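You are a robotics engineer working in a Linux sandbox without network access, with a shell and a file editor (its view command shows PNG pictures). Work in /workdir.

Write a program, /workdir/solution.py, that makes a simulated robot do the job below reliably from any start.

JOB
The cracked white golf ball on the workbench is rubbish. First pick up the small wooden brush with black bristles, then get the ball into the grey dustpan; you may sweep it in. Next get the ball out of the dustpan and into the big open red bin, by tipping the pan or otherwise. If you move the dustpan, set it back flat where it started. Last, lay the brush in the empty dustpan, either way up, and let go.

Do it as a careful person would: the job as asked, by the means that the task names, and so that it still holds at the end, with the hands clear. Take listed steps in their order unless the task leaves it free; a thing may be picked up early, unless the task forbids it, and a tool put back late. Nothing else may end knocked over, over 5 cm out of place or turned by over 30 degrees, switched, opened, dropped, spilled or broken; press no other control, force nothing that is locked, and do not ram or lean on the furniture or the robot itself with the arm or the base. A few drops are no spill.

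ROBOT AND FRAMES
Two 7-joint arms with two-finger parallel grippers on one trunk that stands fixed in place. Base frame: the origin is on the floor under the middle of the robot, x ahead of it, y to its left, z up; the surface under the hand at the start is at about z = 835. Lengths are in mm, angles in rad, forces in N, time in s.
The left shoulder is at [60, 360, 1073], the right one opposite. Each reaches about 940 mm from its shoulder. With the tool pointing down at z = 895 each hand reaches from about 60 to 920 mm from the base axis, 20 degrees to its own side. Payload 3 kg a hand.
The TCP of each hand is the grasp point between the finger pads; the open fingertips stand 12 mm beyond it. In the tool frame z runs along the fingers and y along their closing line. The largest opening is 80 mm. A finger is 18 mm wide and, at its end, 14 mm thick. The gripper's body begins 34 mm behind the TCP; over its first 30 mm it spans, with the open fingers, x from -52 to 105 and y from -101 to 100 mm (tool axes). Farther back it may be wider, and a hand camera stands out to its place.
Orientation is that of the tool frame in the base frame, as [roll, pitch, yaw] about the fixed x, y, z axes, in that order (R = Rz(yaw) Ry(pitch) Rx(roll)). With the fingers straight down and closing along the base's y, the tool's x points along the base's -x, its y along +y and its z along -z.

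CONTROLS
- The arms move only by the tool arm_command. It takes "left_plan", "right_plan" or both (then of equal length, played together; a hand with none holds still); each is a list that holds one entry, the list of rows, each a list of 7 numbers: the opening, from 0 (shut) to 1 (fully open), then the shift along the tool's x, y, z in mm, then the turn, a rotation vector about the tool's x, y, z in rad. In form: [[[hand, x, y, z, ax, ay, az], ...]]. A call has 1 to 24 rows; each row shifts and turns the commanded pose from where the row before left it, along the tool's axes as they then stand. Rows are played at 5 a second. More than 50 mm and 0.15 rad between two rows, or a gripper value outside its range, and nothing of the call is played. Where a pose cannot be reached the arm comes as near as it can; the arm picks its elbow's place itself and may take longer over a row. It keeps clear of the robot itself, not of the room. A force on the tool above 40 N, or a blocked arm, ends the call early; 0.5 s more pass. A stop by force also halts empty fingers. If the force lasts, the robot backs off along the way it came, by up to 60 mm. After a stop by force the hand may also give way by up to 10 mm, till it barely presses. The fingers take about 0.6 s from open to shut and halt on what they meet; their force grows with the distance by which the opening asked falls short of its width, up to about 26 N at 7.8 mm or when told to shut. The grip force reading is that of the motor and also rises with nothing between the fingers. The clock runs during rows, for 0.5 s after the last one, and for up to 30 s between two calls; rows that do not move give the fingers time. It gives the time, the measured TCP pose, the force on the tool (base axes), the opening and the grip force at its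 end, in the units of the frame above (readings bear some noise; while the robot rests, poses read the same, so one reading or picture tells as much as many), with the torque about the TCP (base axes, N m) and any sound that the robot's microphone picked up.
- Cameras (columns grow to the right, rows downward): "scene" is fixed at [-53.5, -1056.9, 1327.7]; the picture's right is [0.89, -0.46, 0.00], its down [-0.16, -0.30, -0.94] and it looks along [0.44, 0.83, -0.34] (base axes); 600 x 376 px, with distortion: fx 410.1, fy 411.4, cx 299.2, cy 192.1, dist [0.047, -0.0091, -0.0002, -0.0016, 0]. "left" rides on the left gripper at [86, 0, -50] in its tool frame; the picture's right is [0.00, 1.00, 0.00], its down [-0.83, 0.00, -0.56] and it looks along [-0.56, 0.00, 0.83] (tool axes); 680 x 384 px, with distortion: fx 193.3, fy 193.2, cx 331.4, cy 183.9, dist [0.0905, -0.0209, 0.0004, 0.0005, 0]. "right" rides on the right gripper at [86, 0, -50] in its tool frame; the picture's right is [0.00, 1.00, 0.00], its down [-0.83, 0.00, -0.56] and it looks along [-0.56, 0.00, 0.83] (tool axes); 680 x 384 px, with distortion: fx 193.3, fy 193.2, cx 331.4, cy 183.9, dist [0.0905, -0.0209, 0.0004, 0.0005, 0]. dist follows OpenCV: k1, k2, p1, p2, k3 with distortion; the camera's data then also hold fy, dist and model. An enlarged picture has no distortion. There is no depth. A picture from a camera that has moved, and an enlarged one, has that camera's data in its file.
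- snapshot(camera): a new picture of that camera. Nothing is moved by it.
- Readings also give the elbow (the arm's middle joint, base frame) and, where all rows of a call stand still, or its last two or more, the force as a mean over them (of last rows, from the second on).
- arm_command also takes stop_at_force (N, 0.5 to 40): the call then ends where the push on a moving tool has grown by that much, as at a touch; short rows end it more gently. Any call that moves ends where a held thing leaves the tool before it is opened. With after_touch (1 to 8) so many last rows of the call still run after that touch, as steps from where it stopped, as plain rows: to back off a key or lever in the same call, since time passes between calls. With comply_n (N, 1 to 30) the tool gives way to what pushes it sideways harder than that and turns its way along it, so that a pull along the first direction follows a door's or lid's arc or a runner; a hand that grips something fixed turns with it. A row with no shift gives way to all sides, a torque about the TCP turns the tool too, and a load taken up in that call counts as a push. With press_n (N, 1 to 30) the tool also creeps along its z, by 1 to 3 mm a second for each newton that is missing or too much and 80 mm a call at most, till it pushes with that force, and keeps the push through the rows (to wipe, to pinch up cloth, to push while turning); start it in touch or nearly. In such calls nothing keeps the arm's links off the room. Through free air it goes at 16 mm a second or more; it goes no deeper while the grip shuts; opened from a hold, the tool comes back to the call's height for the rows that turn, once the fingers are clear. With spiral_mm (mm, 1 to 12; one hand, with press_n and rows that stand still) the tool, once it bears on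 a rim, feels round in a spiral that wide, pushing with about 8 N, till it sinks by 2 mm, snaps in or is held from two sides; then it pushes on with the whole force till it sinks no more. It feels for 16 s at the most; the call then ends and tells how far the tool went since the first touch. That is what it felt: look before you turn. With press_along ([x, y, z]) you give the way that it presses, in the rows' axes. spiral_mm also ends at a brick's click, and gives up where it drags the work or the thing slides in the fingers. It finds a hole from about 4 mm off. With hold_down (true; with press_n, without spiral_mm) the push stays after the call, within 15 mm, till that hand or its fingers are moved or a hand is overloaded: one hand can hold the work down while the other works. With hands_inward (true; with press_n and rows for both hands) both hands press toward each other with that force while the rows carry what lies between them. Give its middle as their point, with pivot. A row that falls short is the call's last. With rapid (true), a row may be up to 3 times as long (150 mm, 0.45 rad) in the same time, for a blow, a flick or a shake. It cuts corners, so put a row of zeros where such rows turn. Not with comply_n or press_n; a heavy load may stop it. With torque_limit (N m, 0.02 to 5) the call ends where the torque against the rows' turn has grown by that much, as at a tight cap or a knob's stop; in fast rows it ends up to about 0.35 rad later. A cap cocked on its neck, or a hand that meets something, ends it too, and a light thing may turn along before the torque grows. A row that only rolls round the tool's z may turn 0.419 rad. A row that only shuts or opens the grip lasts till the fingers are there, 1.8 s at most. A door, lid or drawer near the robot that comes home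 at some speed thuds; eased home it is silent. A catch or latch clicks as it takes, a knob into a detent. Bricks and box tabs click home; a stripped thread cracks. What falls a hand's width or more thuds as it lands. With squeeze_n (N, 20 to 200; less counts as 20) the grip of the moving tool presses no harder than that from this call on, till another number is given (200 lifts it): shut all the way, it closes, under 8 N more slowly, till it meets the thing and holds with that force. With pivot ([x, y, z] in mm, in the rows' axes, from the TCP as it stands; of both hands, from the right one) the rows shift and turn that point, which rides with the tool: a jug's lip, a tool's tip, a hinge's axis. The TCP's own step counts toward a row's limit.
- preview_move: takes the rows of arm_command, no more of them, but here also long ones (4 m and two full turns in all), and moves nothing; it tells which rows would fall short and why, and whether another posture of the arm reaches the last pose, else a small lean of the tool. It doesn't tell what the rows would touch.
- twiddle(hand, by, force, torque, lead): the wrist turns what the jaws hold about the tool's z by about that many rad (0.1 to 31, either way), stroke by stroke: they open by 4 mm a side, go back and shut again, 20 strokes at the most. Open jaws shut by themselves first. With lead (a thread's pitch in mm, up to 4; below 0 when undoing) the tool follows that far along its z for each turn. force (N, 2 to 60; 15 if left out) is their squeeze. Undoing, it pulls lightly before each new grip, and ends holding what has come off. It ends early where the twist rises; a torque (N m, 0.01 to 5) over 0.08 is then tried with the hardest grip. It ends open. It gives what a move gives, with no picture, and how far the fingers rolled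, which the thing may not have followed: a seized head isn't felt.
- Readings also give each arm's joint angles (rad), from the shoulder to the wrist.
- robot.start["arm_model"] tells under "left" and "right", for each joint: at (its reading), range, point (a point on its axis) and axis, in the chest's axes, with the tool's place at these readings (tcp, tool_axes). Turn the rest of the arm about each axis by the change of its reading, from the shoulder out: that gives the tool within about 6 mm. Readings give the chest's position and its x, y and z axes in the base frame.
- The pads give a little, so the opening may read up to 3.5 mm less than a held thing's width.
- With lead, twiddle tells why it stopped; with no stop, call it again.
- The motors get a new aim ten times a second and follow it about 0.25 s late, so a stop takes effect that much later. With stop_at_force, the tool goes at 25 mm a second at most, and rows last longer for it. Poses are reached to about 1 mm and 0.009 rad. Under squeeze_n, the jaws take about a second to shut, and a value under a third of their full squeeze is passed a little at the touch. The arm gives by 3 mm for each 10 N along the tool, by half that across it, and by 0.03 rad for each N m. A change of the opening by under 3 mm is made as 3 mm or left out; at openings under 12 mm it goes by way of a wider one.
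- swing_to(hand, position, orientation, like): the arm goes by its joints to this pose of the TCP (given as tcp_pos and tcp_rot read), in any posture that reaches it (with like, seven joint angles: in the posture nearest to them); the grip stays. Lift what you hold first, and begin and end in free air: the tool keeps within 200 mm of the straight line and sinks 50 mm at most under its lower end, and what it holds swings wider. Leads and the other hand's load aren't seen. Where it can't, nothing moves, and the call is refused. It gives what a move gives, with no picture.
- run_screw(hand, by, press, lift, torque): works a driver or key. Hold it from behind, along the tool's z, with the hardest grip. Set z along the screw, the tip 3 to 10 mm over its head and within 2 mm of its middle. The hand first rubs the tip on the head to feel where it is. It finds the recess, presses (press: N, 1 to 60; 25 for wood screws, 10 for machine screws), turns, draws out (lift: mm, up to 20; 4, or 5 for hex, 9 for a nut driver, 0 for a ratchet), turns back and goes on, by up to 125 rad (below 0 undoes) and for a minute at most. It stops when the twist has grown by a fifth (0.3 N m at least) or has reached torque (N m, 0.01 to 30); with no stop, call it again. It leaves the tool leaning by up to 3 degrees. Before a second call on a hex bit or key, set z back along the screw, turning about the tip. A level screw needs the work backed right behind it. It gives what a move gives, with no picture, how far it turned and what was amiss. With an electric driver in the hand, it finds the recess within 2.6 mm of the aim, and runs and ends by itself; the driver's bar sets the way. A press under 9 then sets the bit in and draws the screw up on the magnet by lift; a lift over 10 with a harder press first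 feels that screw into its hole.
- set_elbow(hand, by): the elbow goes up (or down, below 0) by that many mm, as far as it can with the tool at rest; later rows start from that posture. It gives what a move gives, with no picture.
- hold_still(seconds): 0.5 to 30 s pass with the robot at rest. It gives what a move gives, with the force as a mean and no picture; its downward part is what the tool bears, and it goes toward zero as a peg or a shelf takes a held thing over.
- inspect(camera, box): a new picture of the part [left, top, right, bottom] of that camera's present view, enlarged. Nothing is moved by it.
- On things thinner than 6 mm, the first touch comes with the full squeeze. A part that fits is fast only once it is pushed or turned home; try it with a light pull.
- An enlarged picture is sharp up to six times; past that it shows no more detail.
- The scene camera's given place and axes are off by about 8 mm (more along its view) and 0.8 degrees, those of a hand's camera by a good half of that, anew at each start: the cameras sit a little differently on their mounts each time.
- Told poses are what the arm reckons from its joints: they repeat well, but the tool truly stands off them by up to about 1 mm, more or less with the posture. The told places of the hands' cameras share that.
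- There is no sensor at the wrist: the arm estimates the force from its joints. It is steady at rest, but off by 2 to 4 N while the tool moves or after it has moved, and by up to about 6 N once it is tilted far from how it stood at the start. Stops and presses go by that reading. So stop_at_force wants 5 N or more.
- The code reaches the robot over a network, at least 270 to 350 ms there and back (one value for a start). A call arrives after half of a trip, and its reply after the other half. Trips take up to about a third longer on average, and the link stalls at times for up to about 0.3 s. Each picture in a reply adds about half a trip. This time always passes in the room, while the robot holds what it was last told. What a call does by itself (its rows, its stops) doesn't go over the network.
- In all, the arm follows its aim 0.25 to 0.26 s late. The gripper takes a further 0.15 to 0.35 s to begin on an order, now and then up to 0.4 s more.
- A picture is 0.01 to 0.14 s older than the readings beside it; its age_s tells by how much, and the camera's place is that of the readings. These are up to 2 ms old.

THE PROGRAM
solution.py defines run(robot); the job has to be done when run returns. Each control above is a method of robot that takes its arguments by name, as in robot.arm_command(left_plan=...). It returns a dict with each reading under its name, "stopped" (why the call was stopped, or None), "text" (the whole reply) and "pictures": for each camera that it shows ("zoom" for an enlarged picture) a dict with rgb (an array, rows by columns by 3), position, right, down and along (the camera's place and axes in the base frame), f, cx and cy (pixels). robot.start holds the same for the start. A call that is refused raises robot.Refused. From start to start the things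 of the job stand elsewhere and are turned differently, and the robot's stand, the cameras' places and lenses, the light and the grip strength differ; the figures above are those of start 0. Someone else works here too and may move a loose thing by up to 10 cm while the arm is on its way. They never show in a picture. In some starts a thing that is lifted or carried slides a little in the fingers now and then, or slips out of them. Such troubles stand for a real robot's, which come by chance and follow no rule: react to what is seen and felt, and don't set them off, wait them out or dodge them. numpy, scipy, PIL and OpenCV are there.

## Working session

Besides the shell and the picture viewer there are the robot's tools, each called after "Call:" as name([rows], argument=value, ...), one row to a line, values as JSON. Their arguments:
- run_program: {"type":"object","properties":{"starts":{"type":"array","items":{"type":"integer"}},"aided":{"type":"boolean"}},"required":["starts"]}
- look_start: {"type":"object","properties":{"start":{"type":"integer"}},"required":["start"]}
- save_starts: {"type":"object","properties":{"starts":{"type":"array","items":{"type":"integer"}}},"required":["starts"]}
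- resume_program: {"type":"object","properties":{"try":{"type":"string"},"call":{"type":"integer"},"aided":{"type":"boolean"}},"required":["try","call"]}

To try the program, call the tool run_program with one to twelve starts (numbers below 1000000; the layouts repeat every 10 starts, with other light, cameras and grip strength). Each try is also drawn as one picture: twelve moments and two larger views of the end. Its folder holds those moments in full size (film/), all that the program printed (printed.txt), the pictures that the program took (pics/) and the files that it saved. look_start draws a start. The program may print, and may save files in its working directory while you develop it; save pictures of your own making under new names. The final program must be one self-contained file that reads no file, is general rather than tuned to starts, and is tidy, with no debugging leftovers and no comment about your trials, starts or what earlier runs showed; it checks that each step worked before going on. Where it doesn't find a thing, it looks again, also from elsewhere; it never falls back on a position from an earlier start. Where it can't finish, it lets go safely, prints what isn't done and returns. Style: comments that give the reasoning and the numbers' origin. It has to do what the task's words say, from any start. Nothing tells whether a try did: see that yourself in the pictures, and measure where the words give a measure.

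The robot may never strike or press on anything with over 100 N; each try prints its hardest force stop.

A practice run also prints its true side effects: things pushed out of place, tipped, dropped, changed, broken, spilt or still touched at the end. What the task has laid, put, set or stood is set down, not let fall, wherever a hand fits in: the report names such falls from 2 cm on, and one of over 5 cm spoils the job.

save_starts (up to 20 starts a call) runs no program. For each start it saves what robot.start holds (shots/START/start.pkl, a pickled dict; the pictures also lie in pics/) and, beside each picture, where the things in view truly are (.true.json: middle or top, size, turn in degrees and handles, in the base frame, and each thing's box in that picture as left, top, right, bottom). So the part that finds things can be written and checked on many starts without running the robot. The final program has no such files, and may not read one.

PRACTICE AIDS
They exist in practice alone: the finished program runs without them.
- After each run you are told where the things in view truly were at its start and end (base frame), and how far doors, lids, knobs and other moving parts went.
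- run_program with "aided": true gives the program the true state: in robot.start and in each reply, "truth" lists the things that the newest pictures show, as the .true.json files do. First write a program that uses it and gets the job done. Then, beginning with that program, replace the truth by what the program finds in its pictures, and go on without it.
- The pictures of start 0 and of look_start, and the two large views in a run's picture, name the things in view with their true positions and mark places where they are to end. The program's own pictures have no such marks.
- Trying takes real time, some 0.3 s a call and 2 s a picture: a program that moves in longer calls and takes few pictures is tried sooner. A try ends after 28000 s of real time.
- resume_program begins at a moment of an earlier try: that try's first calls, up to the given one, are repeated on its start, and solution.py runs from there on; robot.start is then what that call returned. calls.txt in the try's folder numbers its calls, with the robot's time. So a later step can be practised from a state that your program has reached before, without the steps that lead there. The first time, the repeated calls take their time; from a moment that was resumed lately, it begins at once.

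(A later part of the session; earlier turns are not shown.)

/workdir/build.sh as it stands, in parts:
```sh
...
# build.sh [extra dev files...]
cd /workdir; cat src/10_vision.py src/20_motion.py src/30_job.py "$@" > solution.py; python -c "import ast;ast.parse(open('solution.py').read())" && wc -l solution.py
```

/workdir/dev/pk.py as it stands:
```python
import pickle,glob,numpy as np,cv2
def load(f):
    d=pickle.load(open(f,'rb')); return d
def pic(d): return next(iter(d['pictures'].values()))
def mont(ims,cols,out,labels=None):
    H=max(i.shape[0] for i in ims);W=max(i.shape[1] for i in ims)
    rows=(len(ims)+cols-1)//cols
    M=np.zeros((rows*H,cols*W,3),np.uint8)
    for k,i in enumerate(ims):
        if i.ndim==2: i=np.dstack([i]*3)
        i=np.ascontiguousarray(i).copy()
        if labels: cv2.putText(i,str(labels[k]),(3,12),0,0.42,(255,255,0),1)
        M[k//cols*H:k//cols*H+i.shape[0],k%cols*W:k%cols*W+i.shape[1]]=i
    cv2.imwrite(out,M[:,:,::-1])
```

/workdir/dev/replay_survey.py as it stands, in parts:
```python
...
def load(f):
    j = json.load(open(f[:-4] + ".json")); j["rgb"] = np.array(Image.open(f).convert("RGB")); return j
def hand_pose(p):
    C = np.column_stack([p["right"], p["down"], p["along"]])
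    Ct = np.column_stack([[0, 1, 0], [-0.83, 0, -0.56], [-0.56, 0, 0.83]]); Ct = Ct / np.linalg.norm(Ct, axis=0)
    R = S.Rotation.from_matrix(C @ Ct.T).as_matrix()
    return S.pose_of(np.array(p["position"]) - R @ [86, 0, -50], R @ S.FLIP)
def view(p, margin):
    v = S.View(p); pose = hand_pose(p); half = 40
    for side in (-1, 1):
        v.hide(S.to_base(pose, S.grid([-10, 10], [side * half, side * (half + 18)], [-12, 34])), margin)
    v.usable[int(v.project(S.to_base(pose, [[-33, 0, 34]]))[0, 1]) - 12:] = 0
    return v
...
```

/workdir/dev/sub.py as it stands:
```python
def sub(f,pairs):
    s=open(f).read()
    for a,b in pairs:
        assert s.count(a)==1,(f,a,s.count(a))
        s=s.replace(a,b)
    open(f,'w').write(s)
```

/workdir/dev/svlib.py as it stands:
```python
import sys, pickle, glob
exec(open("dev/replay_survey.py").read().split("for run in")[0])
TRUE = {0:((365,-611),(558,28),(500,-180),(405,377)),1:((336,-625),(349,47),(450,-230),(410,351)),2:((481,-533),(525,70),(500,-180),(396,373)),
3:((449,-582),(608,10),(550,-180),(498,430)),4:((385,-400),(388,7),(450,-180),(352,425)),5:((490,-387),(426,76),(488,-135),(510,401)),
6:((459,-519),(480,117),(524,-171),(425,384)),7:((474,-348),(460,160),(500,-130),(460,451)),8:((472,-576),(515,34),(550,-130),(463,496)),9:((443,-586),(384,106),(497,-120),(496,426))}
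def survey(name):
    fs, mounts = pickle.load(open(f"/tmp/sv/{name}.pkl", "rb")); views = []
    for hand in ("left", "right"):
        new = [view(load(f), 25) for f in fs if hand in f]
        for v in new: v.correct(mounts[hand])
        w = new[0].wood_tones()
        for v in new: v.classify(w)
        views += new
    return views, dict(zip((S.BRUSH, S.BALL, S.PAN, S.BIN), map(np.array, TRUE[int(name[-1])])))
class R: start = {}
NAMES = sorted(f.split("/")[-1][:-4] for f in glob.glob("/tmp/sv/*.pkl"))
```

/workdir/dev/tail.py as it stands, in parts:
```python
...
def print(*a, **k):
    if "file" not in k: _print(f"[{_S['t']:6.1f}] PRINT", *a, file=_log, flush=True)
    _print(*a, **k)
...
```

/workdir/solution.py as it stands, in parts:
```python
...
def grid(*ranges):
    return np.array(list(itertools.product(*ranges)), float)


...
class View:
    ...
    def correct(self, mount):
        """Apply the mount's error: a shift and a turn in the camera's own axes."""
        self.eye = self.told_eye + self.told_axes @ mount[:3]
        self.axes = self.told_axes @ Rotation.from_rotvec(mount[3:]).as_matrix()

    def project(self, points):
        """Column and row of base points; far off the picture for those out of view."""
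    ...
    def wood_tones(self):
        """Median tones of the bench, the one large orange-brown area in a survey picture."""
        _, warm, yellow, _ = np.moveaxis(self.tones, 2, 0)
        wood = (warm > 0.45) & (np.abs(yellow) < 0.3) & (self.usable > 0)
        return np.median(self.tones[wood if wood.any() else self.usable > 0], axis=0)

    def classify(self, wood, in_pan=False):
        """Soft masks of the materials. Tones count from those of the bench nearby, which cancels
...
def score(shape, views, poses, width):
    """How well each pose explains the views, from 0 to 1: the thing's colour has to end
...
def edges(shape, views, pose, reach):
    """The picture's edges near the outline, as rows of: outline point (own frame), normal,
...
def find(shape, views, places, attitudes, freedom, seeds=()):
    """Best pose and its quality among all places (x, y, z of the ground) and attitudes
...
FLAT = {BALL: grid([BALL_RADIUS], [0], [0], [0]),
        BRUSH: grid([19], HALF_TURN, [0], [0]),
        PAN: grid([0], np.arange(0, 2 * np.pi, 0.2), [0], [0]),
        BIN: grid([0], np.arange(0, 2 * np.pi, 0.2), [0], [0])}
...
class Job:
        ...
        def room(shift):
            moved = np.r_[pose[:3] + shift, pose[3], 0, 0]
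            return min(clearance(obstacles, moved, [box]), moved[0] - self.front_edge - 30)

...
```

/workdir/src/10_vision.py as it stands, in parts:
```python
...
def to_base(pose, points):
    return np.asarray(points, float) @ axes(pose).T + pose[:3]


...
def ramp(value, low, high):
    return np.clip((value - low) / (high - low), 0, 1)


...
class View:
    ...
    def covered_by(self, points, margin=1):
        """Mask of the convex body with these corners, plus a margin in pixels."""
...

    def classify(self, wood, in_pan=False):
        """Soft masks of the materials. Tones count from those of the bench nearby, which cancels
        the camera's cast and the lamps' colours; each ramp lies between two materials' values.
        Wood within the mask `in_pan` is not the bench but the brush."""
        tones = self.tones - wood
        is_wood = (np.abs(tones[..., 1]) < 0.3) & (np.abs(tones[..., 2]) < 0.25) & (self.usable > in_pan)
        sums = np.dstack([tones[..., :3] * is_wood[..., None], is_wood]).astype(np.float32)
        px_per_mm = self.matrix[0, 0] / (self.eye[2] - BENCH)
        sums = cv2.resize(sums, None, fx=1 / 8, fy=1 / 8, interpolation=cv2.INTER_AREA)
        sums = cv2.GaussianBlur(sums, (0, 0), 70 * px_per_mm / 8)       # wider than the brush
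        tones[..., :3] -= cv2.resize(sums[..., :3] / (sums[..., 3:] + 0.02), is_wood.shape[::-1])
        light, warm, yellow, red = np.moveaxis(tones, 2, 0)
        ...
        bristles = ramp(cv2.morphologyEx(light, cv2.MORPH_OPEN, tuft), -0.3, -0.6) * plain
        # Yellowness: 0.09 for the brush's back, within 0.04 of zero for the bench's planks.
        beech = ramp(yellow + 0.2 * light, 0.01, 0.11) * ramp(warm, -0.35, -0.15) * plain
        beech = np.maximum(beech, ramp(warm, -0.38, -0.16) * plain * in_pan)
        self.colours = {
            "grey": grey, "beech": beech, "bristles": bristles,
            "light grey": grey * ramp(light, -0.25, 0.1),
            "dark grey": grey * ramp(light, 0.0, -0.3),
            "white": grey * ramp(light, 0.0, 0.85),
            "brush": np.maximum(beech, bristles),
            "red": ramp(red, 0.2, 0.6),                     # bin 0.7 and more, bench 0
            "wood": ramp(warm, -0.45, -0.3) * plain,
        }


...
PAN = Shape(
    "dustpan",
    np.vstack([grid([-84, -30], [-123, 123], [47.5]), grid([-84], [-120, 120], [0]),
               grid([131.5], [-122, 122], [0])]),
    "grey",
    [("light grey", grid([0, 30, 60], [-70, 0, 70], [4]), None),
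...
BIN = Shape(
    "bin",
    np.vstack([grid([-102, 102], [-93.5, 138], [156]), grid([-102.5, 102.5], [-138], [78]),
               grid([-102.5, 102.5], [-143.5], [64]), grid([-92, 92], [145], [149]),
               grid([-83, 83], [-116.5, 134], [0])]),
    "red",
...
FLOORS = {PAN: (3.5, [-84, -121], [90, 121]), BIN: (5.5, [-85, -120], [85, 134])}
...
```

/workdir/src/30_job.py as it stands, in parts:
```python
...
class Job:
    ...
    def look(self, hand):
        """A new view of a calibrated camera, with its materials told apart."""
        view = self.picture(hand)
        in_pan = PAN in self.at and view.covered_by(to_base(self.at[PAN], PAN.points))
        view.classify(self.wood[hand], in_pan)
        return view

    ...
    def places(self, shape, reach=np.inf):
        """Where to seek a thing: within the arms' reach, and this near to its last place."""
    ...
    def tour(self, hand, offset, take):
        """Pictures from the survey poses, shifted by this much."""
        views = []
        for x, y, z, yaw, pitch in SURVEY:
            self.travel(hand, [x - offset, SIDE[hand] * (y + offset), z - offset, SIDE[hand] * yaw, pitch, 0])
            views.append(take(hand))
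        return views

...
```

```bash
cd /workdir && for r in runs/031_*; do sed -n '/AFRESH/,$p' $r/dev.log | python -c "
import sys,re,collections
q=collections.defaultdict(list); room=[]
for l in sys.stdin:
    m=re.search(r'(FIND|REFINE) (\w+).*q=([\d.]+)',l)
    if m: q[m[2]].append(float(m[3]))
    m=re.search(r'room ([-\d.]+)',l)
    if m: room.append(float(m[1]))
print('$r', {k:min(v) for k,v in q.items()}, 'least room', min(room))"; done; md5sum solution.py; grep -n -E "open\(|pickle|truth|dev|sleep|trial|HOOK" solution.py; awk 'length > 110' solution.py; sed -n '/^def find/,/^# ---.* arms/p' solution.py; tail -22 solution.py
```

```text
runs/031_start300 {'bin': 0.57, 'dustpan': 0.84, 'brush': 0.47, 'ball': 0.68} least room 8.2
runs/031_start301 {'bin': 0.73, 'dustpan': 0.85, 'brush': 0.57, 'ball': 0.62} least room 8.2
runs/031_start302 {'bin': 0.68, 'dustpan': 0.83, 'brush': 0.69, 'ball': 0.55} least room 7.6
runs/031_start310 {'bin': 0.69, 'dustpan': 0.83, 'brush': 0.72, 'ball': 0.35} least room 8.1
runs/031_start311 {'bin': 0.68, 'dustpan': 0.85, 'brush': 0.83, 'ball': 0.6} least room 8.1
runs/031_start312 {'bin': 0.63, 'dustpan': 0.84, 'brush': 0.64, 'ball': 0.5} least room 7.9
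e7471d6fd1225bd7f73e35896bf8235c  solution.py
def find(shape, views, places, attitudes, freedom, seeds=()):
    """Best pose and its quality among all places (x, y, z of the ground) and attitudes
    (height over the ground, yaw, pitch, roll), and from the given poses."""
    def colour_at(places, offsets):
        points = places[:, None] + offsets + [0, 0, attitudes[:, 0].mean() + shape.corners[:, 2].mean()]
        seen, colour = np.array([view.sample([view.colours[shape.colour]], points)
                                 for view in views]).swapaxes(0, 1)
        return (colour * seen).sum((0, 2)) / np.maximum(seen.sum((0, 2)), 1)

    # Only the likeliest places are scored, which bounds the time taken. Wide areas may have the
    # thing's colour too, as the floor has the pan's, so among equals it counts that it ends all round.
    places = places[colour_at(places, 0) > 0.3]
    outside = ring(np.linalg.norm(shape.corners[:, :2], axis=1).max() + shape.step, 12)
    likely = colour_at(places, 0) - 0.1 * colour_at(places, outside)
    count = max(500, 15000 // len(attitudes))
    places = np.pad(places[np.argsort(-likely)[:count]], ((0, 0), (0, 3)))
    poses = (places[:, None] + np.pad(attitudes, ((0, 0), (2, 0)))).reshape(-1, 6)
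    starts = list(seeds)
    if len(poses):
        scores = np.concatenate([score(shape, views, batch, shape.step)
                                 for batch in np.array_split(poses, len(poses) // 2000 + 1)])
        for _ in range(6):      # the best few that differ, since near-symmetries score alike
            best = poses[scores.argmax()]
            starts.append(best)
            scores[(np.linalg.norm(poses[:, :3] - best[:3], axis=1) < 25 + shape.step)
                   & (np.cos(poses[:, 3:] - best[3:]).min(1) > 0.9)] = -1
    return max((refine(shape, views, start, freedom) for start in starts),
               key=lambda fit: fit[1], default=(None, 0.0))


# ---------------------------------------------------------------- arms
    def withdraw(self, hand):
        """Set down what the hand still holds on open bench, and raise it clear."""
        if self.arms.load[hand]:
            self.set_aside(hand)
        self.park(hand)


def run(robot):
    job = Job(robot)
    steps = [("find the things", job.survey),
             ("pick up the brush", job.take_brush),
             ("get the ball into the dustpan", job.ball_to_pan),
             ("get the ball into the bin", lambda: job.deliver(BALL, BIN)),
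             ("lay the brush in the dustpan", lambda: job.deliver(BRUSH, PAN))]
    while steps and job.persist(steps[0][1]):
        steps.pop(0)
    for hand in SIDE:
        job.persist(lambda: job.withdraw(hand))
    undone = [name for name, _ in steps]
    if job.pan_displaced():
        undone.append("have the dustpan back where it started")
    print("Not done: " + "; ".join(undone) if undone else "The job is done.")
```

Call:
run_program(starts=[31000,32111,33222,34333,35444,36555,37666,38777,39888,40999])

```text
start 31000: the program ran to its end; ended at 228 s after 98 calls; force stops 0; side effects: none; picture: runs/032_start31000/film.png
truly, at the start (base frame, mm): shoe brush middle [365.0, -611.0, 854.0], turned -61.0 degrees; cracked golf ball middle [558.0, 28.0, 856.0], turned -101.0 degrees; dustpan top [500.0, -180.0, 840.0], turned 0.0 degrees; red bin middle [405.0, 377.0, 913.0], turned 2.0 degrees; tester lever middle [894.0, 80.0, 1089.0], turned to -0.0 degrees (shut 0.0, open 88.0); sponge middle [625.0, 120.0, 851.0]; used golf ball middle [690.0, 320.0, 860.0], turned -20.0 degrees; used-ball tray middle [665.0, 300.0, 849.0], turned -90.0 degrees; leather wax tin middle [785.0, -40.0, 844.0], turned -90.0 degrees; used golf ball middle [643.0, 354.0, 860.0], turned -90.0 degrees; rubber stamp middle [770.0, -235.0, 873.0], turned -85.0 degrees
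truly, at the end (base frame, mm): shoe brush middle [512.0, -177.0, 858.0], turned 89.0 degrees; cracked golf ball middle [431.0, 383.0, 862.0], turned -144.0 degrees; dustpan top [500.0, -180.0, 840.0], turned 0.0 degrees; red bin middle [405.0, 377.0, 913.0], turned 2.0 degrees; dustpan middle [462.0, -180.0, 867.0], turned 0.0 degrees; used golf ball middle [643.0, 354.0, 860.0], turned -90.0 degrees
truly, parts that move: tester lever turns from 0 (shut) to 88 (open) degrees: -0 at the start, -0 to -0 on the way, -0 at the end; ball washer lid turns from 0 (shut) to 105 (open) degrees: -0 at the start, -0 to -0 on the way, -0 at the end; ball washer crank turns from 0 (shut) to 360 (open) degrees: -0 at the start, -0 to -0 on the way, -0 at the end; bench scale tare button slides from 0 (shut) to 2 (open) mm: -0 at the start, -0 to -0 on the way, -0 at the end; top right drawer slides from 0 (shut) to 400 (open) mm: 0 at the start, 0 to 0 on the way, 0 at the end; dryer dial turns from 0 (shut) to 180 (open) degrees: 0 at the start, 0 to 0 on the way, 0 at the end; second right drawer slides from 0 (shut) to 400 (open) mm: 0 at the start, 0 to 0 on the way, 0 at the end; top left drawer slides from 0 (shut) to 400 (open) mm: 0 at the start, 0 to 0 on the way, 0 at the end
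The job is done.

start 32111: the program ran to its end; ended at 213 s after 98 calls; force stops 0; side effects: none; picture: runs/032_start32111/film.png
truly, at the start (base frame, mm): shoe brush middle [336.0, -625.0, 854.0], turned -33.0 degrees; cracked golf ball middle [349.0, 47.0, 856.0], turned -67.0 degrees; dustpan top [450.0, -230.0, 840.0], turned 0.0 degrees; red bin middle [410.0, 351.0, 913.0], turned 0.0 degrees; tester lever middle [844.0, 30.0, 1089.0], turned to -0.0 degrees (shut 0.0, open 88.0); dustpan middle [412.0, -230.0, 867.0], turned 0.0 degrees
truly, at the end (base frame, mm): shoe brush middle [462.0, -231.0, 858.0], turned 90.0 degrees; cracked golf ball middle [439.0, 357.0, 862.0], turned 9.0 degrees; dustpan top [450.0, -230.0, 840.0], turned 0.0 degrees; red bin middle [410.0, 351.0, 913.0], turned 0.0 degrees; dustpan middle [412.0, -230.0, 867.0], turned 0.0 degrees; used golf ball middle [593.0, 304.0, 860.0], turned -90.0 degrees; used golf ball middle [640.0, 270.0, 860.0], turned -20.0 degrees; used-ball tray middle [615.0, 250.0, 849.0], turned -90.0 degrees; ball washer lid middle [705.0, 470.0, 923.0], turned to -0.0 degrees (shut 0.0, open 105.0)
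truly, parts that move: tester lever turns from 0 (shut) to 88 (open) degrees: -0 at the start, -0 to -0 on the way, -0 at the end; ball washer lid turns from 0 (shut) to 105 (open) degrees: -0 at the start, -0 to -0 on the way, -0 at the end; ball washer crank turns from 0 (shut) to 360 (open) degrees: -0 at the start, -0 to -0 on the way, -0 at the end; bench scale tare button slides from 0 (shut) to 2 (open) mm: -0 at the start, -0 to -0 on the way, -0 at the end; top right drawer slides from 0 (shut) to 400 (open) mm: 0 at the start, 0 to 0 on the way, 0 at the end; second right drawer slides from 0 (shut) to 400 (open) mm: 0 at the start, 0 to 0 on the way, 0 at the end; top left drawer slides from 0 (shut) to 400 (open) mm: 0 at the start, 0 to 0 on the way, 0 at the end
The job is done.

start 33222: the program ran to its end; ended at 249 s after 110 calls; force stops 0; side effects: none; picture: runs/032_start33222/film.png
truly, at the start (base frame, mm): shoe brush middle [481.0, -533.0, 854.0], turned -76.0 degrees; cracked golf ball middle [525.0, 70.0, 856.0], turned -47.0 degrees; dustpan top [500.0, -180.0, 840.0], turned 0.0 degrees; red bin middle [396.0, 373.0, 913.0], turned 0.0 degrees; sponge middle [625.0, 120.0, 851.0]
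truly, at the end (base frame, mm): shoe brush middle [512.0, -180.0, 858.0], turned -90.0 degrees; cracked golf ball middle [424.0, 381.0, 862.0], turned -62.0 degrees; dustpan top [500.0, -180.0, 840.0], turned 0.0 degrees; red bin middle [396.0, 373.0, 913.0], turned 0.0 degrees; dustpan middle [462.0, -180.0, 867.0], turned 0.0 degrees; used golf ball middle [643.0, 354.0, 860.0], turned -90.0 degrees
truly, parts that move: tester lever turns from 0 (shut) to 88 (open) degrees: -0 at the start, -0 to -0 on the way, -0 at the end; ball washer lid turns from 0 (shut) to 105 (open) degrees: -0 at the start, -0 to -0 on the way, -0 at the end; ball washer crank turns from 0 (shut) to 360 (open) degrees: -0 at the start, -0 to -0 on the way, -0 at the end; bench scale tare button slides from 0 (shut) to 2 (open) mm: -0 at the start, -0 to -0 on the way, -0 at the end; top left drawer slides from 0 (shut) to 400 (open) mm: 0 at the start, 0 to 0 on the way, 0 at the end; second left drawer slides from 0 (shut) to 400 (open) mm: 0 at the start, 0 to 0 on the way, 0 at the end
Trouble: the brush slipped out of the right hand
The job is done.

start 34333: the program ran to its end; ended at 220 s after 98 calls; force stops 0; side effects: none; picture: runs/032_start34333/film.png
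truly, at the start (base frame, mm): shoe brush middle [449.0, -582.0, 854.0], turned 34.0 degrees; cracked golf ball middle [608.0, 10.0, 856.0], turned 163.0 degrees; dustpan top [550.0, -180.0, 840.0], turned 0.0 degrees; red bin middle [499.0, 429.0, 913.0], turned 4.0 degrees; sponge middle [675.0, 120.0, 851.0]; tester lever middle [944.0, 80.0, 1089.0], turned to -0.0 degrees (shut 0.0, open 88.0); used-ball tray middle [715.0, 300.0, 849.0], turned -90.0 degrees; used golf ball middle [740.0, 320.0, 860.0], turned -20.0 degrees; used golf ball middle [693.0, 354.0, 860.0], turned -90.0 degrees
truly, at the end (base frame, mm): shoe brush middle [562.0, -181.0, 858.0], turned 90.0 degrees; cracked golf ball middle [525.0, 437.0, 862.0], turned -88.0 degrees; dustpan top [550.0, -180.0, 840.0], turned 0.0 degrees; red bin middle [499.0, 429.0, 913.0], turned 4.0 degrees; dustpan middle [512.0, -180.0, 867.0], turned 0.0 degrees
truly, parts that move: tester lever turns from 0 (shut) to 88 (open) degrees: -0 at the start, -0 to -0 on the way, -0 at the end; ball washer lid turns from 0 (shut) to 105 (open) degrees: -0 at the start, -0 to -0 on the way, -0 at the end; ball washer crank turns from 0 (shut) to 360 (open) degrees: -0 at the start, -0 to -0 on the way, -0 at the end; bench scale tare button slides from 0 (shut) to 2 (open) mm: -0 at the start, -0 to -0 on the way, -0 at the end; top right drawer slides from 0 (shut) to 400 (open) mm: 0 at the start, 0 to 0 on the way, 0 at the end; second right drawer slides from 0 (shut) to 400 (open) mm: 0 at the start, 0 to 0 on the way, 0 at the end; top left drawer slides from 0 (shut) to 400 (open) mm: 0 at the start, 0 to 0 on the way, 0 at the end; second left drawer slides from 0 (shut) to 400 (open) mm: 0 at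 the start, 0 to 0 on the way, 0 at the end
The job is done.

start 35444: the program ran to its end; ended at 245 s after 112 calls; force stops 0; side effects: none; picture: runs/032_start35444/film.png
truly, at the start (base frame, mm): shoe brush middle [385.0, -400.0, 854.0], turned 167.0 degrees; cracked golf ball middle [388.0, 7.0, 856.0], turned 109.0 degrees; dustpan top [450.0, -180.0, 840.0], turned 0.0 degrees; red bin middle [352.0, 425.0, 913.0], turned 5.0 degrees; tester lever middle [844.0, 80.0, 1089.0], turned to -0.0 degrees (shut 0.0, open 88.0); ball sleeve middle [935.0, 90.0, 1440.0], turned 0.0 degrees
truly, at the end (base frame, mm): shoe brush middle [462.0, -182.0, 858.0], turned -90.0 degrees; cracked golf ball middle [378.0, 434.0, 862.0], turned -156.0 degrees; dustpan top [450.0, -180.0, 840.0], turned 0.0 degrees; red bin middle [352.0, 425.0, 913.0], turned 5.0 degrees; used golf ball middle [593.0, 354.0, 860.0], turned -90.0 degrees; dustpan middle [412.0, -180.0, 867.0], turned 0.0 degrees; used golf ball middle [640.0, 320.0, 860.0], turned -20.0 degrees; used-ball tray middle [615.0, 300.0, 849.0], turned -90.0 degrees
truly, parts that move: tester lever turns from 0 (shut) to 88 (open) degrees: -0 at the start, -0 to -0 on the way, -0 at the end; ball washer lid turns from 0 (shut) to 105 (open) degrees: -0 at the start, -0 to -0 on the way, -0 at the end; ball washer crank turns from 0 (shut) to 360 (open) degrees: -0 at the start, -0 to -0 on the way, -0 at the end; bench scale tare button slides from 0 (shut) to 2 (open) mm: -0 at the start, -0 to -0 on the way, -0 at the end
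Trouble: the brush slipped out of the right hand
The job is done.

start 36555: the program ran to its end; ended at 215 s after 98 calls; force stops 0; side effects: none; picture: runs/032_start36555/film.png
truly, at the start (base frame, mm): shoe brush middle [490.0, -387.0, 854.0], turned 150.0 degrees; cracked golf ball middle [426.0, 76.0, 856.0], turned -106.0 degrees; dustpan top [488.0, -135.0, 840.0], turned -176.0 degrees; red bin middle [510.0, 401.0, 913.0], turned 0.0 degrees; used golf ball middle [693.0, 354.0, 860.0], turned -90.0 degrees; used golf ball middle [740.0, 320.0, 860.0], turned -20.0 degrees; sponge middle [675.0, 120.0, 851.0]; tester lever middle [944.0, 80.0, 1089.0], turned to -0.0 degrees (shut 0.0, open 88.0); used-ball tray middle [715.0, 300.0, 849.0], turned -90.0 degrees
truly, at the end (base frame, mm): shoe brush middle [475.0, -135.0, 858.0], turned -86.0 degrees; cracked golf ball middle [537.0, 406.0, 862.0], turned -26.0 degrees; dustpan top [488.0, -135.0, 840.0], turned -176.0 degrees; red bin middle [510.0, 401.0, 913.0], turned 0.0 degrees; dustpan middle [526.0, -132.0, 867.0], turned -176.0 degrees
truly, parts that move: tester lever turns from 0 (shut) to 88 (open) degrees: -0 at the start, -0 to -0 on the way, -0 at the end; ball washer lid turns from 0 (shut) to 105 (open) degrees: -0 at the start, -0 to -0 on the way, -0 at the end; ball washer crank turns from 0 (shut) to 360 (open) degrees: -0 at the start, -0 to -0 on the way, -0 at the end; bench scale tare button slides from 0 (shut) to 2 (open) mm: -0 at the start, -0 to -0 on the way, -0 at the end; right bench door turns from 0 (shut) to 100 (open) degrees: 0 at the start, 0 to 0 on the way, 0 at the end; top left drawer slides from 0 (shut) to 400 (open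) mm: 0 at the start, 0 to 0 on the way, 0 at the end; left bench door turns from 0 (shut) to 100 (open) degrees: 0 at the start, 0 to 0 on the way, 0 at the end; second left drawer slides from 0 (shut) to 400 (open) mm: 0 at the start, 0 to 0 on the way, 0 at the end
The job is done.

start 37666: the program ran to its end; ended at 315 s after 149 calls; force stops 0; side effects: none; picture: runs/032_start37666/film.png
truly, at the start (base frame, mm): shoe brush middle [459.0, -519.0, 854.0], turned -53.0 degrees; cracked golf ball middle [480.0, 117.0, 856.0], turned -127.0 degrees; dustpan top [524.0, -171.0, 840.0], turned -36.0 degrees; red bin middle [425.0, 384.0, 913.0], turned -4.0 degrees; dustpan middle [493.0, -149.0, 867.0], turned -36.0 degrees; sponge middle [625.0, 120.0, 851.0]; tester lever middle [894.0, 80.0, 1089.0], turned to -0.0 degrees (shut 0.0, open 88.0); rubber stamp middle [770.0, -235.0, 873.0], turned -85.0 degrees; used golf ball middle [643.0, 354.0, 860.0], turned -90.0 degrees
truly, at the end (base frame, mm): shoe brush middle [533.0, -180.0, 858.0], turned -126.0 degrees; cracked golf ball middle [454.0, 388.0, 862.0], turned -137.0 degrees; dustpan top [524.0, -171.0, 840.0], turned -36.0 degrees; red bin middle [425.0, 384.0, 913.0], turned -4.0 degrees; dustpan middle [493.0, -149.0, 867.0], turned -36.0 degrees; used golf ball middle [643.0, 354.0, 860.0], turned -90.0 degrees
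truly, parts that move: tester lever turns from 0 (shut) to 88 (open) degrees: -0 at the start, -0 to -0 on the way, -0 at the end; ball washer lid turns from 0 (shut) to 105 (open) degrees: -0 at the start, -0 to -0 on the way, -0 at the end; ball washer crank turns from 0 (shut) to 360 (open) degrees: -0 at the start, -0 to -0 on the way, -0 at the end; bench scale tare button slides from 0 (shut) to 2 (open) mm: -0 at the start, -0 to -0 on the way, -0 at the end; top right drawer slides from 0 (shut) to 400 (open) mm: 0 at the start, 0 to 0 on the way, 0 at the end; right bench door turns from 0 (shut) to 100 (open) degrees: 0 at the start, 0 to 0 on the way, 0 at the end; second right drawer slides from 0 (shut) to 400 (open) mm: 0 at the start, 0 to 0 on the way, 0 at the end; top left drawer slides from 0 (shut) to 400 (open) mm: 0 at the start, 0 to 0 on the way, 0 at the end
Trouble: the brush slipped out of the right hand
Trouble: the brush slipped out of the right hand
Trouble: the brush slipped out of the right hand
The job is done.

start 38777: the program ran to its end; ended at 229 s after 102 calls; force stops 0; side effects: none; picture: runs/032_start38777/film.png
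truly, at the start (base frame, mm): shoe brush middle [474.0, -348.0, 854.0], turned 120.0 degrees; cracked golf ball middle [460.0, 160.0, 856.0], turned -150.0 degrees; dustpan top [500.0, -130.0, 840.0], turned 0.0 degrees; red bin middle [460.0, 451.0, 913.0], turned 0.0 degrees; tester lever middle [894.0, 130.0, 1089.0], turned to -0.0 degrees (shut 0.0, open 88.0); used golf ball middle [690.0, 370.0, 860.0], turned -20.0 degrees; sponge middle [625.0, 170.0, 851.0]; used golf ball middle [643.0, 404.0, 860.0], turned -90.0 degrees; rubber stamp middle [770.0, -185.0, 873.0], turned -85.0 degrees; used-ball tray middle [665.0, 350.0, 849.0], turned -90.0 degrees; dustpan middle [462.0, -130.0, 867.0], turned 0.0 degrees; ball sleeve middle [985.0, 250.0, 1440.0], turned 0.0 degrees; ball sleeve middle [985.0, 195.0, 1440.0], turned 0.0 degrees; wax pad middle [785.0, -90.0, 848.0], turned -90.0 degrees; lid middle [1000.0, 360.0, 1045.0], turned -90.0 degrees; ball sleeve middle [985.0, 140.0, 1440.0], turned 0.0 degrees
truly, at the end (base frame, mm): shoe brush middle [511.0, -131.0, 858.0], turned -90.0 degrees; cracked golf ball middle [487.0, 455.0, 862.0], turned -90.0 degrees; dustpan top [500.0, -130.0, 840.0], turned 0.0 degrees; red bin middle [460.0, 451.0, 913.0], turned 0.0 degrees; dustpan middle [462.0, -130.0, 867.0], turned 0.0 degrees; used golf ball middle [643.0, 404.0, 860.0], turned -90.0 degrees
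truly, parts that move: tester lever turns from 0 (shut) to 88 (open) degrees: -0 at the start, -0 to -0 on the way, -0 at the end; ball washer lid turns from 0 (shut) to 105 (open) degrees: -0 at the start, -0 to -0 on the way, -0 at the end; ball washer crank turns from 0 (shut) to 360 (open) degrees: -0 at the start, -0 to -0 on the way, -0 at the end; bench scale tare button slides from 0 (shut) to 2 (open) mm: -0 at the start, -0 to -0 on the way, -0 at the end; right bench door turns from 0 (shut) to 100 (open) degrees: 0 at the start, 0 to 0 on the way, 0 at the end; top left drawer slides from 0 (shut) to 400 (open) mm: 0 at the start, 0 to 0 on the way, 0 at the end; second left drawer slides from 0 (shut) to 400 (open) mm: 0 at the start, 0 to 0 on the way, 0 at the end
The job is done.

start 39888: the program ran to its end; ended at 223 s after 104 calls; force stops 0; side effects: none; picture: runs/032_start39888/film.png
truly, at the start (base frame, mm): shoe brush middle [472.0, -576.0, 854.0], turned 158.0 degrees; cracked golf ball middle [515.0, 34.0, 856.0], turned 109.0 degrees; dustpan top [550.0, -130.0, 840.0], turned 0.0 degrees; red bin middle [463.0, 496.0, 913.0], turned 13.0 degrees; dustpan middle [512.0, -130.0, 867.0], turned 0.0 degrees
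truly, at the end (base frame, mm): shoe brush middle [561.0, -130.0, 858.0], turned -90.0 degrees; cracked golf ball middle [484.0, 506.0, 862.0], turned -163.0 degrees; dustpan top [550.0, -130.0, 840.0], turned 0.0 degrees; red bin middle [463.0, 496.0, 913.0], turned 13.0 degrees; dustpan middle [512.0, -130.0, 867.0], turned 0.0 degrees
truly, parts that move: tester lever turns from 0 (shut) to 88 (open) degrees: -0 at the start, -0 to -0 on the way, -0 at the end; ball washer lid turns from 0 (shut) to 105 (open) degrees: -0 at the start, -0 to -0 on the way, -0 at the end; bench scale tare button slides from 0 (shut) to 2 (open) mm: -0 at the start, -0 to -0 on the way, -0 at the end; top right drawer slides from 0 (shut) to 400 (open) mm: 0 at the start, 0 to 0 on the way, 0 at the end; dryer dial turns from 0 (shut) to 180 (open) degrees: 0 at the start, 0 to 0 on the way, 0 at the end; second right drawer slides from 0 (shut) to 400 (open) mm: 0 at the start, 0 to 0 on the way, 0 at the end; top left drawer slides from 0 (shut) to 400 (open) mm: 0 at the start, 0 to 0 on the way, 0 at the end; ball washer crank turns from 0 (shut) to 360 (open) degrees: -0 at the start, -0 to -0 on the way, -0 at the end
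The job is done.

start 40999: the program ran to its end; ended at 260 s after 108 calls; force stops 0; side effects: none; picture: runs/032_start40999/film.png
truly, at the start (base frame, mm): shoe brush middle [443.0, -586.0, 854.0], turned 22.0 degrees; cracked golf ball middle [384.0, 106.0, 856.0], turned 72.0 degrees; dustpan top [497.0, -120.0, 840.0], turned 81.0 degrees; red bin middle [496.0, 426.0, 913.0], turned -11.0 degrees; tester lever middle [944.0, 130.0, 1089.0], turned to -0.0 degrees (shut 0.0, open 88.0); sponge middle [675.0, 170.0, 851.0]; dustpan middle [491.0, -157.0, 867.0], turned 81.0 degrees
truly, at the end (base frame, mm): shoe brush middle [498.0, -108.0, 858.0], turned -9.0 degrees; cracked golf ball middle [525.0, 428.0, 862.0], turned 127.0 degrees; dustpan top [497.0, -120.0, 840.0], turned 81.0 degrees; red bin middle [496.0, 426.0, 913.0], turned -11.0 degrees; dustpan middle [491.0, -157.0, 867.0], turned 81.0 degrees
truly, parts that move: tester lever turns from 0 (shut) to 88 (open) degrees: -0 at the start, -0 to -0 on the way, -0 at the end; ball washer lid turns from 0 (shut) to 105 (open) degrees: -0 at the start, -0 to -0 on the way, -0 at the end; bench scale tare button slides from 0 (shut) to 2 (open) mm: -0 at the start, -0 to -0 on the way, -0 at the end; dryer dial turns from 0 (shut) to 180 (open) degrees: 0 at the start, 0 to 0 on the way, 0 at the end; top right drawer slides from 0 (shut) to 400 (open) mm: 0 at the start, 0 to 0 on the way, 0 at the end; second right drawer slides from 0 (shut) to 400 (open) mm: 0 at the start, 0 to 0 on the way, 0 at the end; left bench door turns from 0 (shut) to 100 (open) degrees: 0 at the start, 0 to 0 on the way, 0 at the end; ball washer crank turns from 0 (shut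) to 360 (open) degrees: -0 at the start, -0 to -0 on the way, -0 at the end
Trouble: lost sight of the brush
The job is done.
```

```bash
cd /workdir && sed -n '/AFRESH/,$p' runs/031_start310/dev.log | grep "FIND ball" | cut -c1-130; awk '{printf "%s:%s ", $1,substr($4,1,4)}' runs/032_start39888/calls.txt | cut -d' ' -f22-; ls runs/032_start39888/pics | grep png | tail -n +14 | tr '\n' ' '; echo; ls runs/032_start40999/pics | grep png | tail -n +14 | tr '\n' ' '; python - <<'EOF'
from PIL import Image, ImageDraw
import json, glob
a=[f for f in sorted(glob.glob("runs/032_start40999/pics/*.png")) if "/000_" not in f][10:13]
b=[f for f in sorted(glob.glob("runs/032_start39888/pics/*left.png"))][-7:-1]
W=Image.new("RGB",(1360,256*3))
for i,f in enumerate(a+b):
    im=Image.open(f).convert("RGB").resize((453,256)); j=json.load(open(f[:-4]+".json"))
    ImageDraw.Draw(im).text((5,5),f"{f[14:19]} {f[-13:-4]} {[round(x) for x in j['position']]}",fill=(255,255,0))
    W.paste(im,((i%3)*453,(i//3)*256))
W.save("/tmp/m2.png")
EOF
```

```text
[ 121.3] FIND ball v10-19 [558.4  28.  856.4   0.    0.    0. ] q=0.74 err [ 0.4 -0.   0.4] -0.0 tilt 0.0 1.4s
[ 174.9] FIND ball v23-23 [558.9  27.8 856.4   0.    0.    0. ] q=0.84 err [ 0.9 -0.2  0.4] -0.0 tilt 0.0 0.2s
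[ 180.0] FIND ball v24-24 [558.7  28.1 856.4   0.    0.    0. ] q=0.67 err [0.7 0.1 0.4] -0.0 tilt 0.0 0.1s
[ 183.8] FIND ball v25-25 [558.7  28.1 856.4   0.    0.    0. ] q=0.67 err [0.7 0.1 0.4] -0.0 tilt 0.0 0.2s
[ 210.6] FIND ball v27-27 [ 497.8 -167.5  859.9    0.     0.     0. ] q=0.83 err [ 0.8 -0.5 -0.1] 0.0 tilt 0.0 0.2s
[ 214.2] FIND ball v29-29 [ 497.6 -167.6  859.9    0.     0.     0. ] q=0.84 err [ 0.6 -0.6 -0.1] 0.0 tilt 0.0 0.2s
[ 218.0] FIND ball v30-30 [ 498.2 -167.6  859.9    0.     0.     0. ] q=0.82 err [ 1.2 -0.6 -0.1] 0.0 tilt 0.0 0.1s
[ 221.1] FIND ball v31-31 [ 498.1 -167.8  859.9    0.     0.     0. ] q=0.81 err [ 1.1 -0.8 -0.1] 0.0 tilt 0.0 0.1s
[ 263.5] FIND ball v33-33 [432.7 384.3 861.9   0.    0.    0. ] q=0.35 err [ 1.7 -0.7 -0.1] -0.0 tilt 1.0 0.1s
22:snap 23:arm_ 24:arm_ 25:snap 26:prev 27:arm_ 28:snap 29:prev 30:arm_ 31:snap 32:arm_ 33:arm_ 34:arm_ 35:arm_ 36:arm_ 37:arm_ 38:snap 39:prev 40:arm_ 41:snap 42:prev 43:arm_ 44:snap 45:arm_ 46:arm_ 47:arm_ 48:prev 49:arm_ 50:arm_ 51:snap 52:arm_ 53:arm_ 54:arm_ 55:arm_ 56:arm_ 57:snap 58:snap 59:arm_ 60:arm_ 61:snap 62:prev 63:arm_ 64:snap 65:prev 66:arm_ 67:snap 68:arm_ 69:arm_ 70:arm_ 71:prev 72:arm_ 73:arm_ 74:arm_ 75:arm_ 76:snap 77:arm_ 78:arm_ 79:snap 80:prev 81:arm_ 82:arm_ 83:arm_ 84:arm_ 85:arm_ 86:arm_ 87:snap 88:snap 89:arm_ 90:prev 91:arm_ 92:snap 93:arm_ 94:arm_ 95:arm_ 96:arm_ 97:arm_ 98:arm_ 99:arm_ 100:arm_ 101:snap 102:snap 103:arm_ 104:arm_ 
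031_right.png 035_right.png 038_right.png 048_left.png 052_left.png 056_left.png 065_left.png 072_left.png 073_left.png 077_left.png 080_left.png 084_left.png 096_left.png 099_left.png 109_left.png 110_left.png 115_left.png 126_right.png 127_right.png 
031_right.png 035_right.png 038_right.png 041_right.png 043_right.png 047_right.png 051_right.png 060_left.png 063_left.png 067_left.png 076_left.png 083_left.png 084_left.png 087_left.png 091_left.png 094_left.png 104_left.png 111_left.png 112_left.png 118_left.png 128_right.png 129_right.png 
```

View /tmp/m2.png

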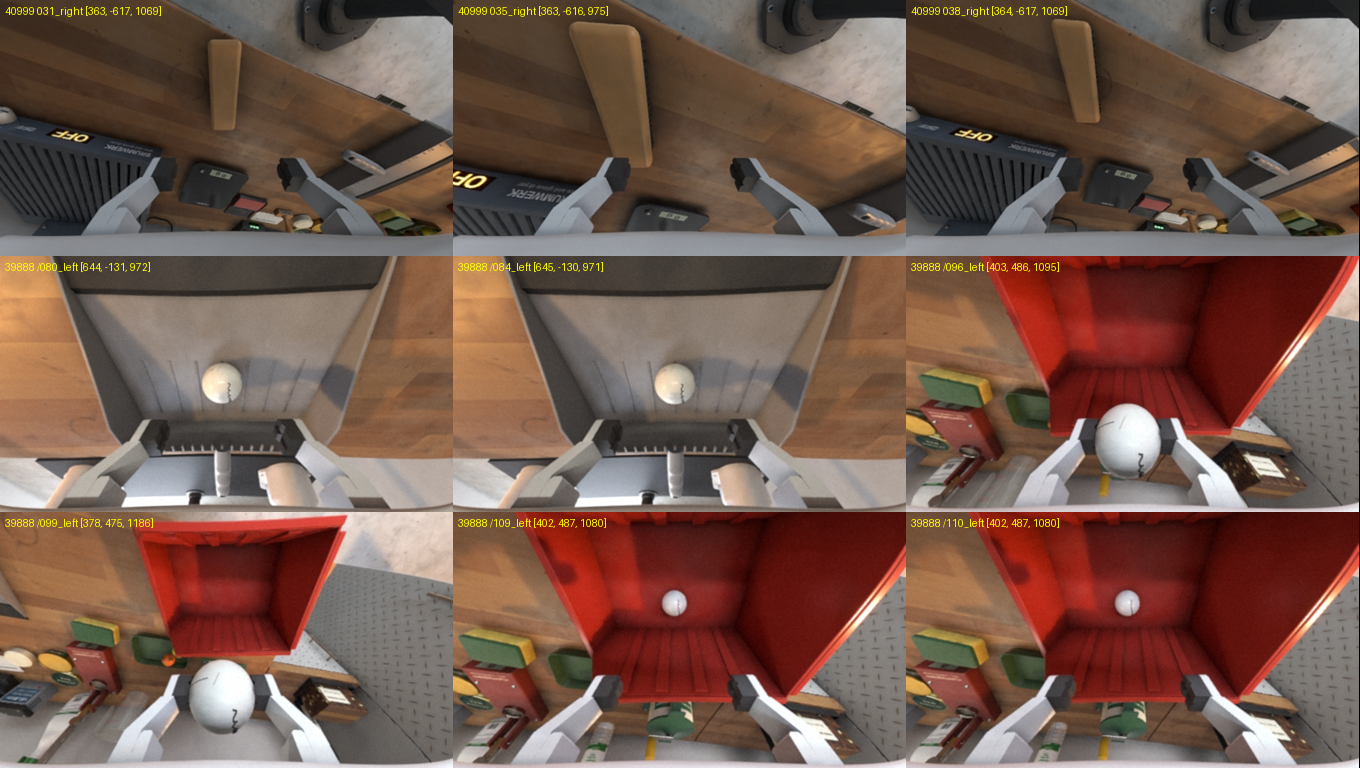

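```bash
cd /workdir && export OMP_NUM_THREADS=1 && cat > /tmp/inbin.py <<'EOF'
exec(open("dev/svlib.py").read())
import cv2
rows = []
for name in NAMES:
    fs, mounts = pickle.load(open(f"/tmp/sv/{name}.pkl", "rb"))
    first = view(load(fs[0]), 25); wood = first.wood_tones()
    T = np.array(TRUE[int(name[-1])][3])
    c = [f for f in sorted(glob.glob(f"runs/{name}/pics/*left.png"))][6:]
    c = [f for f in c if abs(hand_pose(load(f))[2] - 1028) < 8 and np.linalg.norm(hand_pose(load(f))[:2] - T) < 60]
    p = load(c[0]); v = view(p, 5); v.correct(mounts["left"]); v.classify(wood)
    h = hand_pose(p); places = S.grid(h[0] + np.arange(-60, 60, 5), h[1] + np.arange(-60, 60, 5), [840.5])
    pose, q = S.find(S.BALL, [v], places, S.FLAT[S.BALL], S.SLIDE)
    found, shown = S.edges(S.BALL, [v], pose, 2.0)
    on = (np.abs(found[:, 6]) < 1.3 * found[:, 7]).sum() / shown
    u, w = v.project(pose[None, :3])[0].astype(int)
    t = (v.tones - wood)[w - 6:w + 7, u - 6:u + 7].mean((0, 1))
    rows.append((q, name, on, S.score(S.BALL, [v], pose, 1.5)[0], t, p["rgb"][w - 30:w + 30, u - 30:u + 30], v.colours["white"][w - 30:w + 30, u - 30:u + 30]))
rows.sort(key=lambda r: r[0]); np.set_printoptions(precision=2)
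print("q:", [round(float(r[0]), 2) for r in rows])
for r in rows[:6] + rows[-2:]: print(r[1], f"q {r[0]:.2f} on_edge {r[2]:.2f} score {r[3]:.2f} tones", r[4])
im = np.hstack([np.vstack([r[5], np.dstack([r[6] * 255] * 3).astype(np.uint8)]) for r in rows[:6] + rows[-2:]])
Image.fromarray(cv2.resize(im, None, fx=2.5, fy=2.5, interpolation=cv2.INTER_NEAREST)).save("/tmp/inbin.png")
EOF
python /tmp/inbin.py solution.py; cat dev/lib.py | head -30
```

```text
q: [0.36, 0.39, 0.47, 0.49, 0.5, 0.52, 0.52, 0.52, 0.55, 0.55, 0.56, 0.57, 0.58, 0.6, 0.61, 0.62, 0.63, 0.65, 0.65, 0.68, 0.69, 0.69, 0.69, 0.7, 0.7, 0.71, 0.72, 0.72, 0.72, 0.73, 0.74, 0.75, 0.76, 0.78, 0.79, 0.81, 0.81, 0.81, 0.82, 0.82, 0.85, 0.86, 0.94]
030_start20565 q 0.36 on_edge 0.78 score 0.22 tones [ 0.55 -0.56 -0.07 -0.24]
029_start20565 q 0.39 on_edge 0.83 score 0.22 tones [ 0.54 -0.57 -0.07 -0.25]
028_start10786 q 0.47 on_edge 0.69 score 0.45 tones [ 0.74 -0.63 -0.05 -0.3 ]
029_start20343 q 0.49 on_edge 0.64 score 0.59 tones [ 0.84 -0.69 -0.04 -0.32]
028_start13019 q 0.50 on_edge 0.86 score 0.34 tones [ 0.72 -0.58 -0.04 -0.27]
026_start101 q 0.52 on_edge 0.92 score 0.32 tones [ 0.69 -0.63 -0.06 -0.28]
029_start20454 q 0.86 on_edge 1.00 score 0.74 tones [ 0.92 -0.74 -0.03 -0.35]
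026_start108 q 0.94 on_edge 1.00 score 0.89 tones [ 1.09 -0.71 -0.03 -0.34]
import sys,pickle,glob,os,time
sys.path.insert(0,'/workdir/dev')
from pk import mont
for _f in ('10_vision','20_motion','30_job'): exec(open(f'/workdir/src/{_f}.py').read())
np.set_printoptions(precision=1,suppress=True,linewidth=200)
SH={s.name:s for s in (BALL,BRUSH,PAN,BIN)}
def lv(run,n):
    d=pickle.load(open(f'/workdir/runs/{run}/v{n:03d}.pkl','rb')); v=View(d['pic']); v.usable=d['usable'].copy()
    m=pickle.load(open(f'/workdir/runs/{run}/map.pkl','rb')); v.correct(m[4][d['hand']]); v.classify(m[5][d['hand']], 'dustpan' in d['at'] and v.covered_by(to_base(d['at']['dustpan'],PAN.points))); v.d=d; return v
def ov(v,items=(),img=None,scale=1):
    im=np.asarray(v.d['pic']['rgb']) if img is None else img
    if im.ndim==2: im=np.dstack([(np.clip(im,0,1)*255).astype(np.uint8)]*3)
    im=im.copy(); im[v.usable==0]//=2
    if scale!=1: im=cv2.resize(im,None,fx=scale,fy=scale,interpolation=cv2.INTER_CUBIC)
    for sh,p,c in items:
        _,l,n=sh.outline(to_local(p,v.eye)[None])
        for u in v.project(to_base(p,l)): cv2.circle(im,tuple(((u+0.5)*scale-0.5).round().astype(int).tolist()),1,c,-1)
    return im
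def mapimg(run):
    cl,fc,fr,at,_,_=pickle.load(open(f'/workdir/runs/{run}/map.pkl','rb'))
    im=np.zeros((85,190,3),np.uint8); ij=lambda p:(np.clip(((1000-p[:,0])/10).astype(int)-1,0,84),np.clip(((950-p[:,1])/10).astype(int)-1,0,189))
    i,j=ij(fc); im[i,j]=np.c_[60+fr,40+fr*0.6,0*fr].clip(0,255)
    cl=cl[np.argsort(cl[:,2])]; i,j=ij(cl); h=cl[:,2]-835; im[i,j]=np.where((h<25)[:,None],[0,0,255],np.where((h<55)[:,None],[0,255,0],np.where((h<100)[:,None],[255,255,0],[255,0,0])))
    for k,p in at.items(): i,j=ij(to_base(p,RIMS[SH[k]])); im[i,j]=255
    return cv2.resize(im,None,fx=3.5,fy=3.5,interpolation=cv2.INTER_NEAREST)
def remap(run):
    m=pickle.load(open(f'/workdir/runs/{run}/map.pkl','rb')); j=Job.__new__(Job); j.at={SH[k]:p for k,p in m[3].items()}
    j.map_bench([lv(run,n) for n in range(10)]); pickle.dump((j.clutter,j.free_cells,j.free_radius,*m[3:]),open(f'/workdir/runs/{run}/map.pkl','wb'))
```

View /tmp/inbin.png

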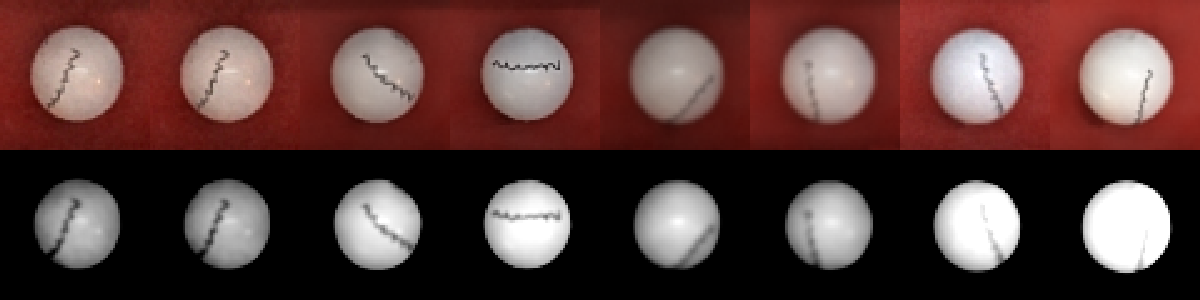

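```bash
cd /workdir && export OMP_NUM_THREADS=1 && cp solution.py final_e7471.py && cat > /tmp/ed3.py <<'EOF'
import sys; sys.path.insert(0, "dev")
from sub import sub
sub("src/10_vision.py", [
('''    def classify(self, wood, in_pan=False):''','''    def classify(self, wood, in_pan=False, in_bin=False):'''),
('''        Wood within the mask `in_pan` is not the bench but the brush."""''',
 '''        Wood within the mask `in_pan` is not the bench but the brush; `in_bin` masks the bin's shade."""'''),
('''            "white": grey * ramp(light, 0.0, 0.85),
''','''            "white": grey * ramp(light + 0.5 * in_bin, 0.0, 0.85),      # the shade takes up to 0.5
'''),
])
sub("src/30_job.py", [
('''        in_pan = PAN in self.at and view.covered_by(to_base(self.at[PAN], PAN.points))
        view.classify(self.wood[hand], in_pan)
''','''        in_pan, in_bin = (vessel in self.at and view.covered_by(to_base(self.at[vessel], vessel.points))
                          for vessel in (PAN, BIN))
        view.classify(self.wood[hand], in_pan, in_bin)
'''),
('''            views = []
            for stances in ([(z, along, 0)], [(z + 30, easy - 0.8, 0.3), (z + 30, easy + 0.8, 0.3)]):
''','''            # A vessel always gets all three, since the hand has only a few mm to spare in it.
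            above, slanted = [(z, along, 0)], [(z + 30, easy - 0.8, 0.3), (z + 30, easy + 0.8, 0.3)]
            views = []
            for stances in [above + slanted] if shape in FLOORS else [above, slanted]:
'''),
])
EOF
python /tmp/ed3.py && ./build.sh && python - <<'EOF'
s=open('/tmp/inbin.py').read()
s=s.replace('v.classify(wood)','v.classify(wood, False, v.covered_by(S.to_base(np.r_[T, 835, np.radians([2,0,0,4,5,0,-4,0,13,-11][int(name[-1])]), 0, 0], S.BIN.points)))').replace('np.arange(-60, 60, 5), h[1] + np.arange(-60, 60, 5)','np.arange(-250, 250, 5), h[1] + np.arange(-250, 250, 5)')
s=s.replace('    found, shown','    far = places[np.linalg.norm(places[:, :2] - pose[:2], axis=1) > 60]; FALSE.append(round(float(S.find(S.BALL, [v], far, S.FLAT[S.BALL], S.SLIDE)[1]), 2)); assert np.linalg.norm(pose[:2] - h[:2]) < 8\n    found, shown').replace('rows = []','rows = []; FALSE = []')
open('/tmp/inbin2.py','w').write(s+'\nprint("best other fits:", sorted(FALSE)[-6:])\n')
EOF
python /tmp/inbin2.py solution.py | grep -v on_edge
cat > dev/relook.py <<'EOF'


# ---- dev: every check of a vessel fails once, to exercise the fresh look
_unmoved = Job.unmoved
def _um(self, vessel, hand):
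    _unmoved(self, vessel, hand); return False
Job.unmoved = _um
EOF
./build.sh dev/tail.py dev/relook.py
```

```text
1194 solution.py
q: [0.62, 0.77, 0.83, 0.91, 0.94, 0.95, 0.95, 0.95, 0.96, 0.96, 0.96, 0.97, 0.97, 0.98, 0.98, 0.98, 0.99, 0.99, 0.99, 1.0, 1.0, 1.0, 1.0, 1.0, 1.0, 1.0, 1.0, 1.0, 1.0, 1.0, 1.0, 1.0, 1.0, 1.0, 1.0, 1.0, 1.0, 1.0, 1.0, 1.0, 1.0, 1.0, 1.0]
best other fits: [0.01, 0.01, 0.09, 0.14, 0.21, 0.64]
1266 solution.py
```

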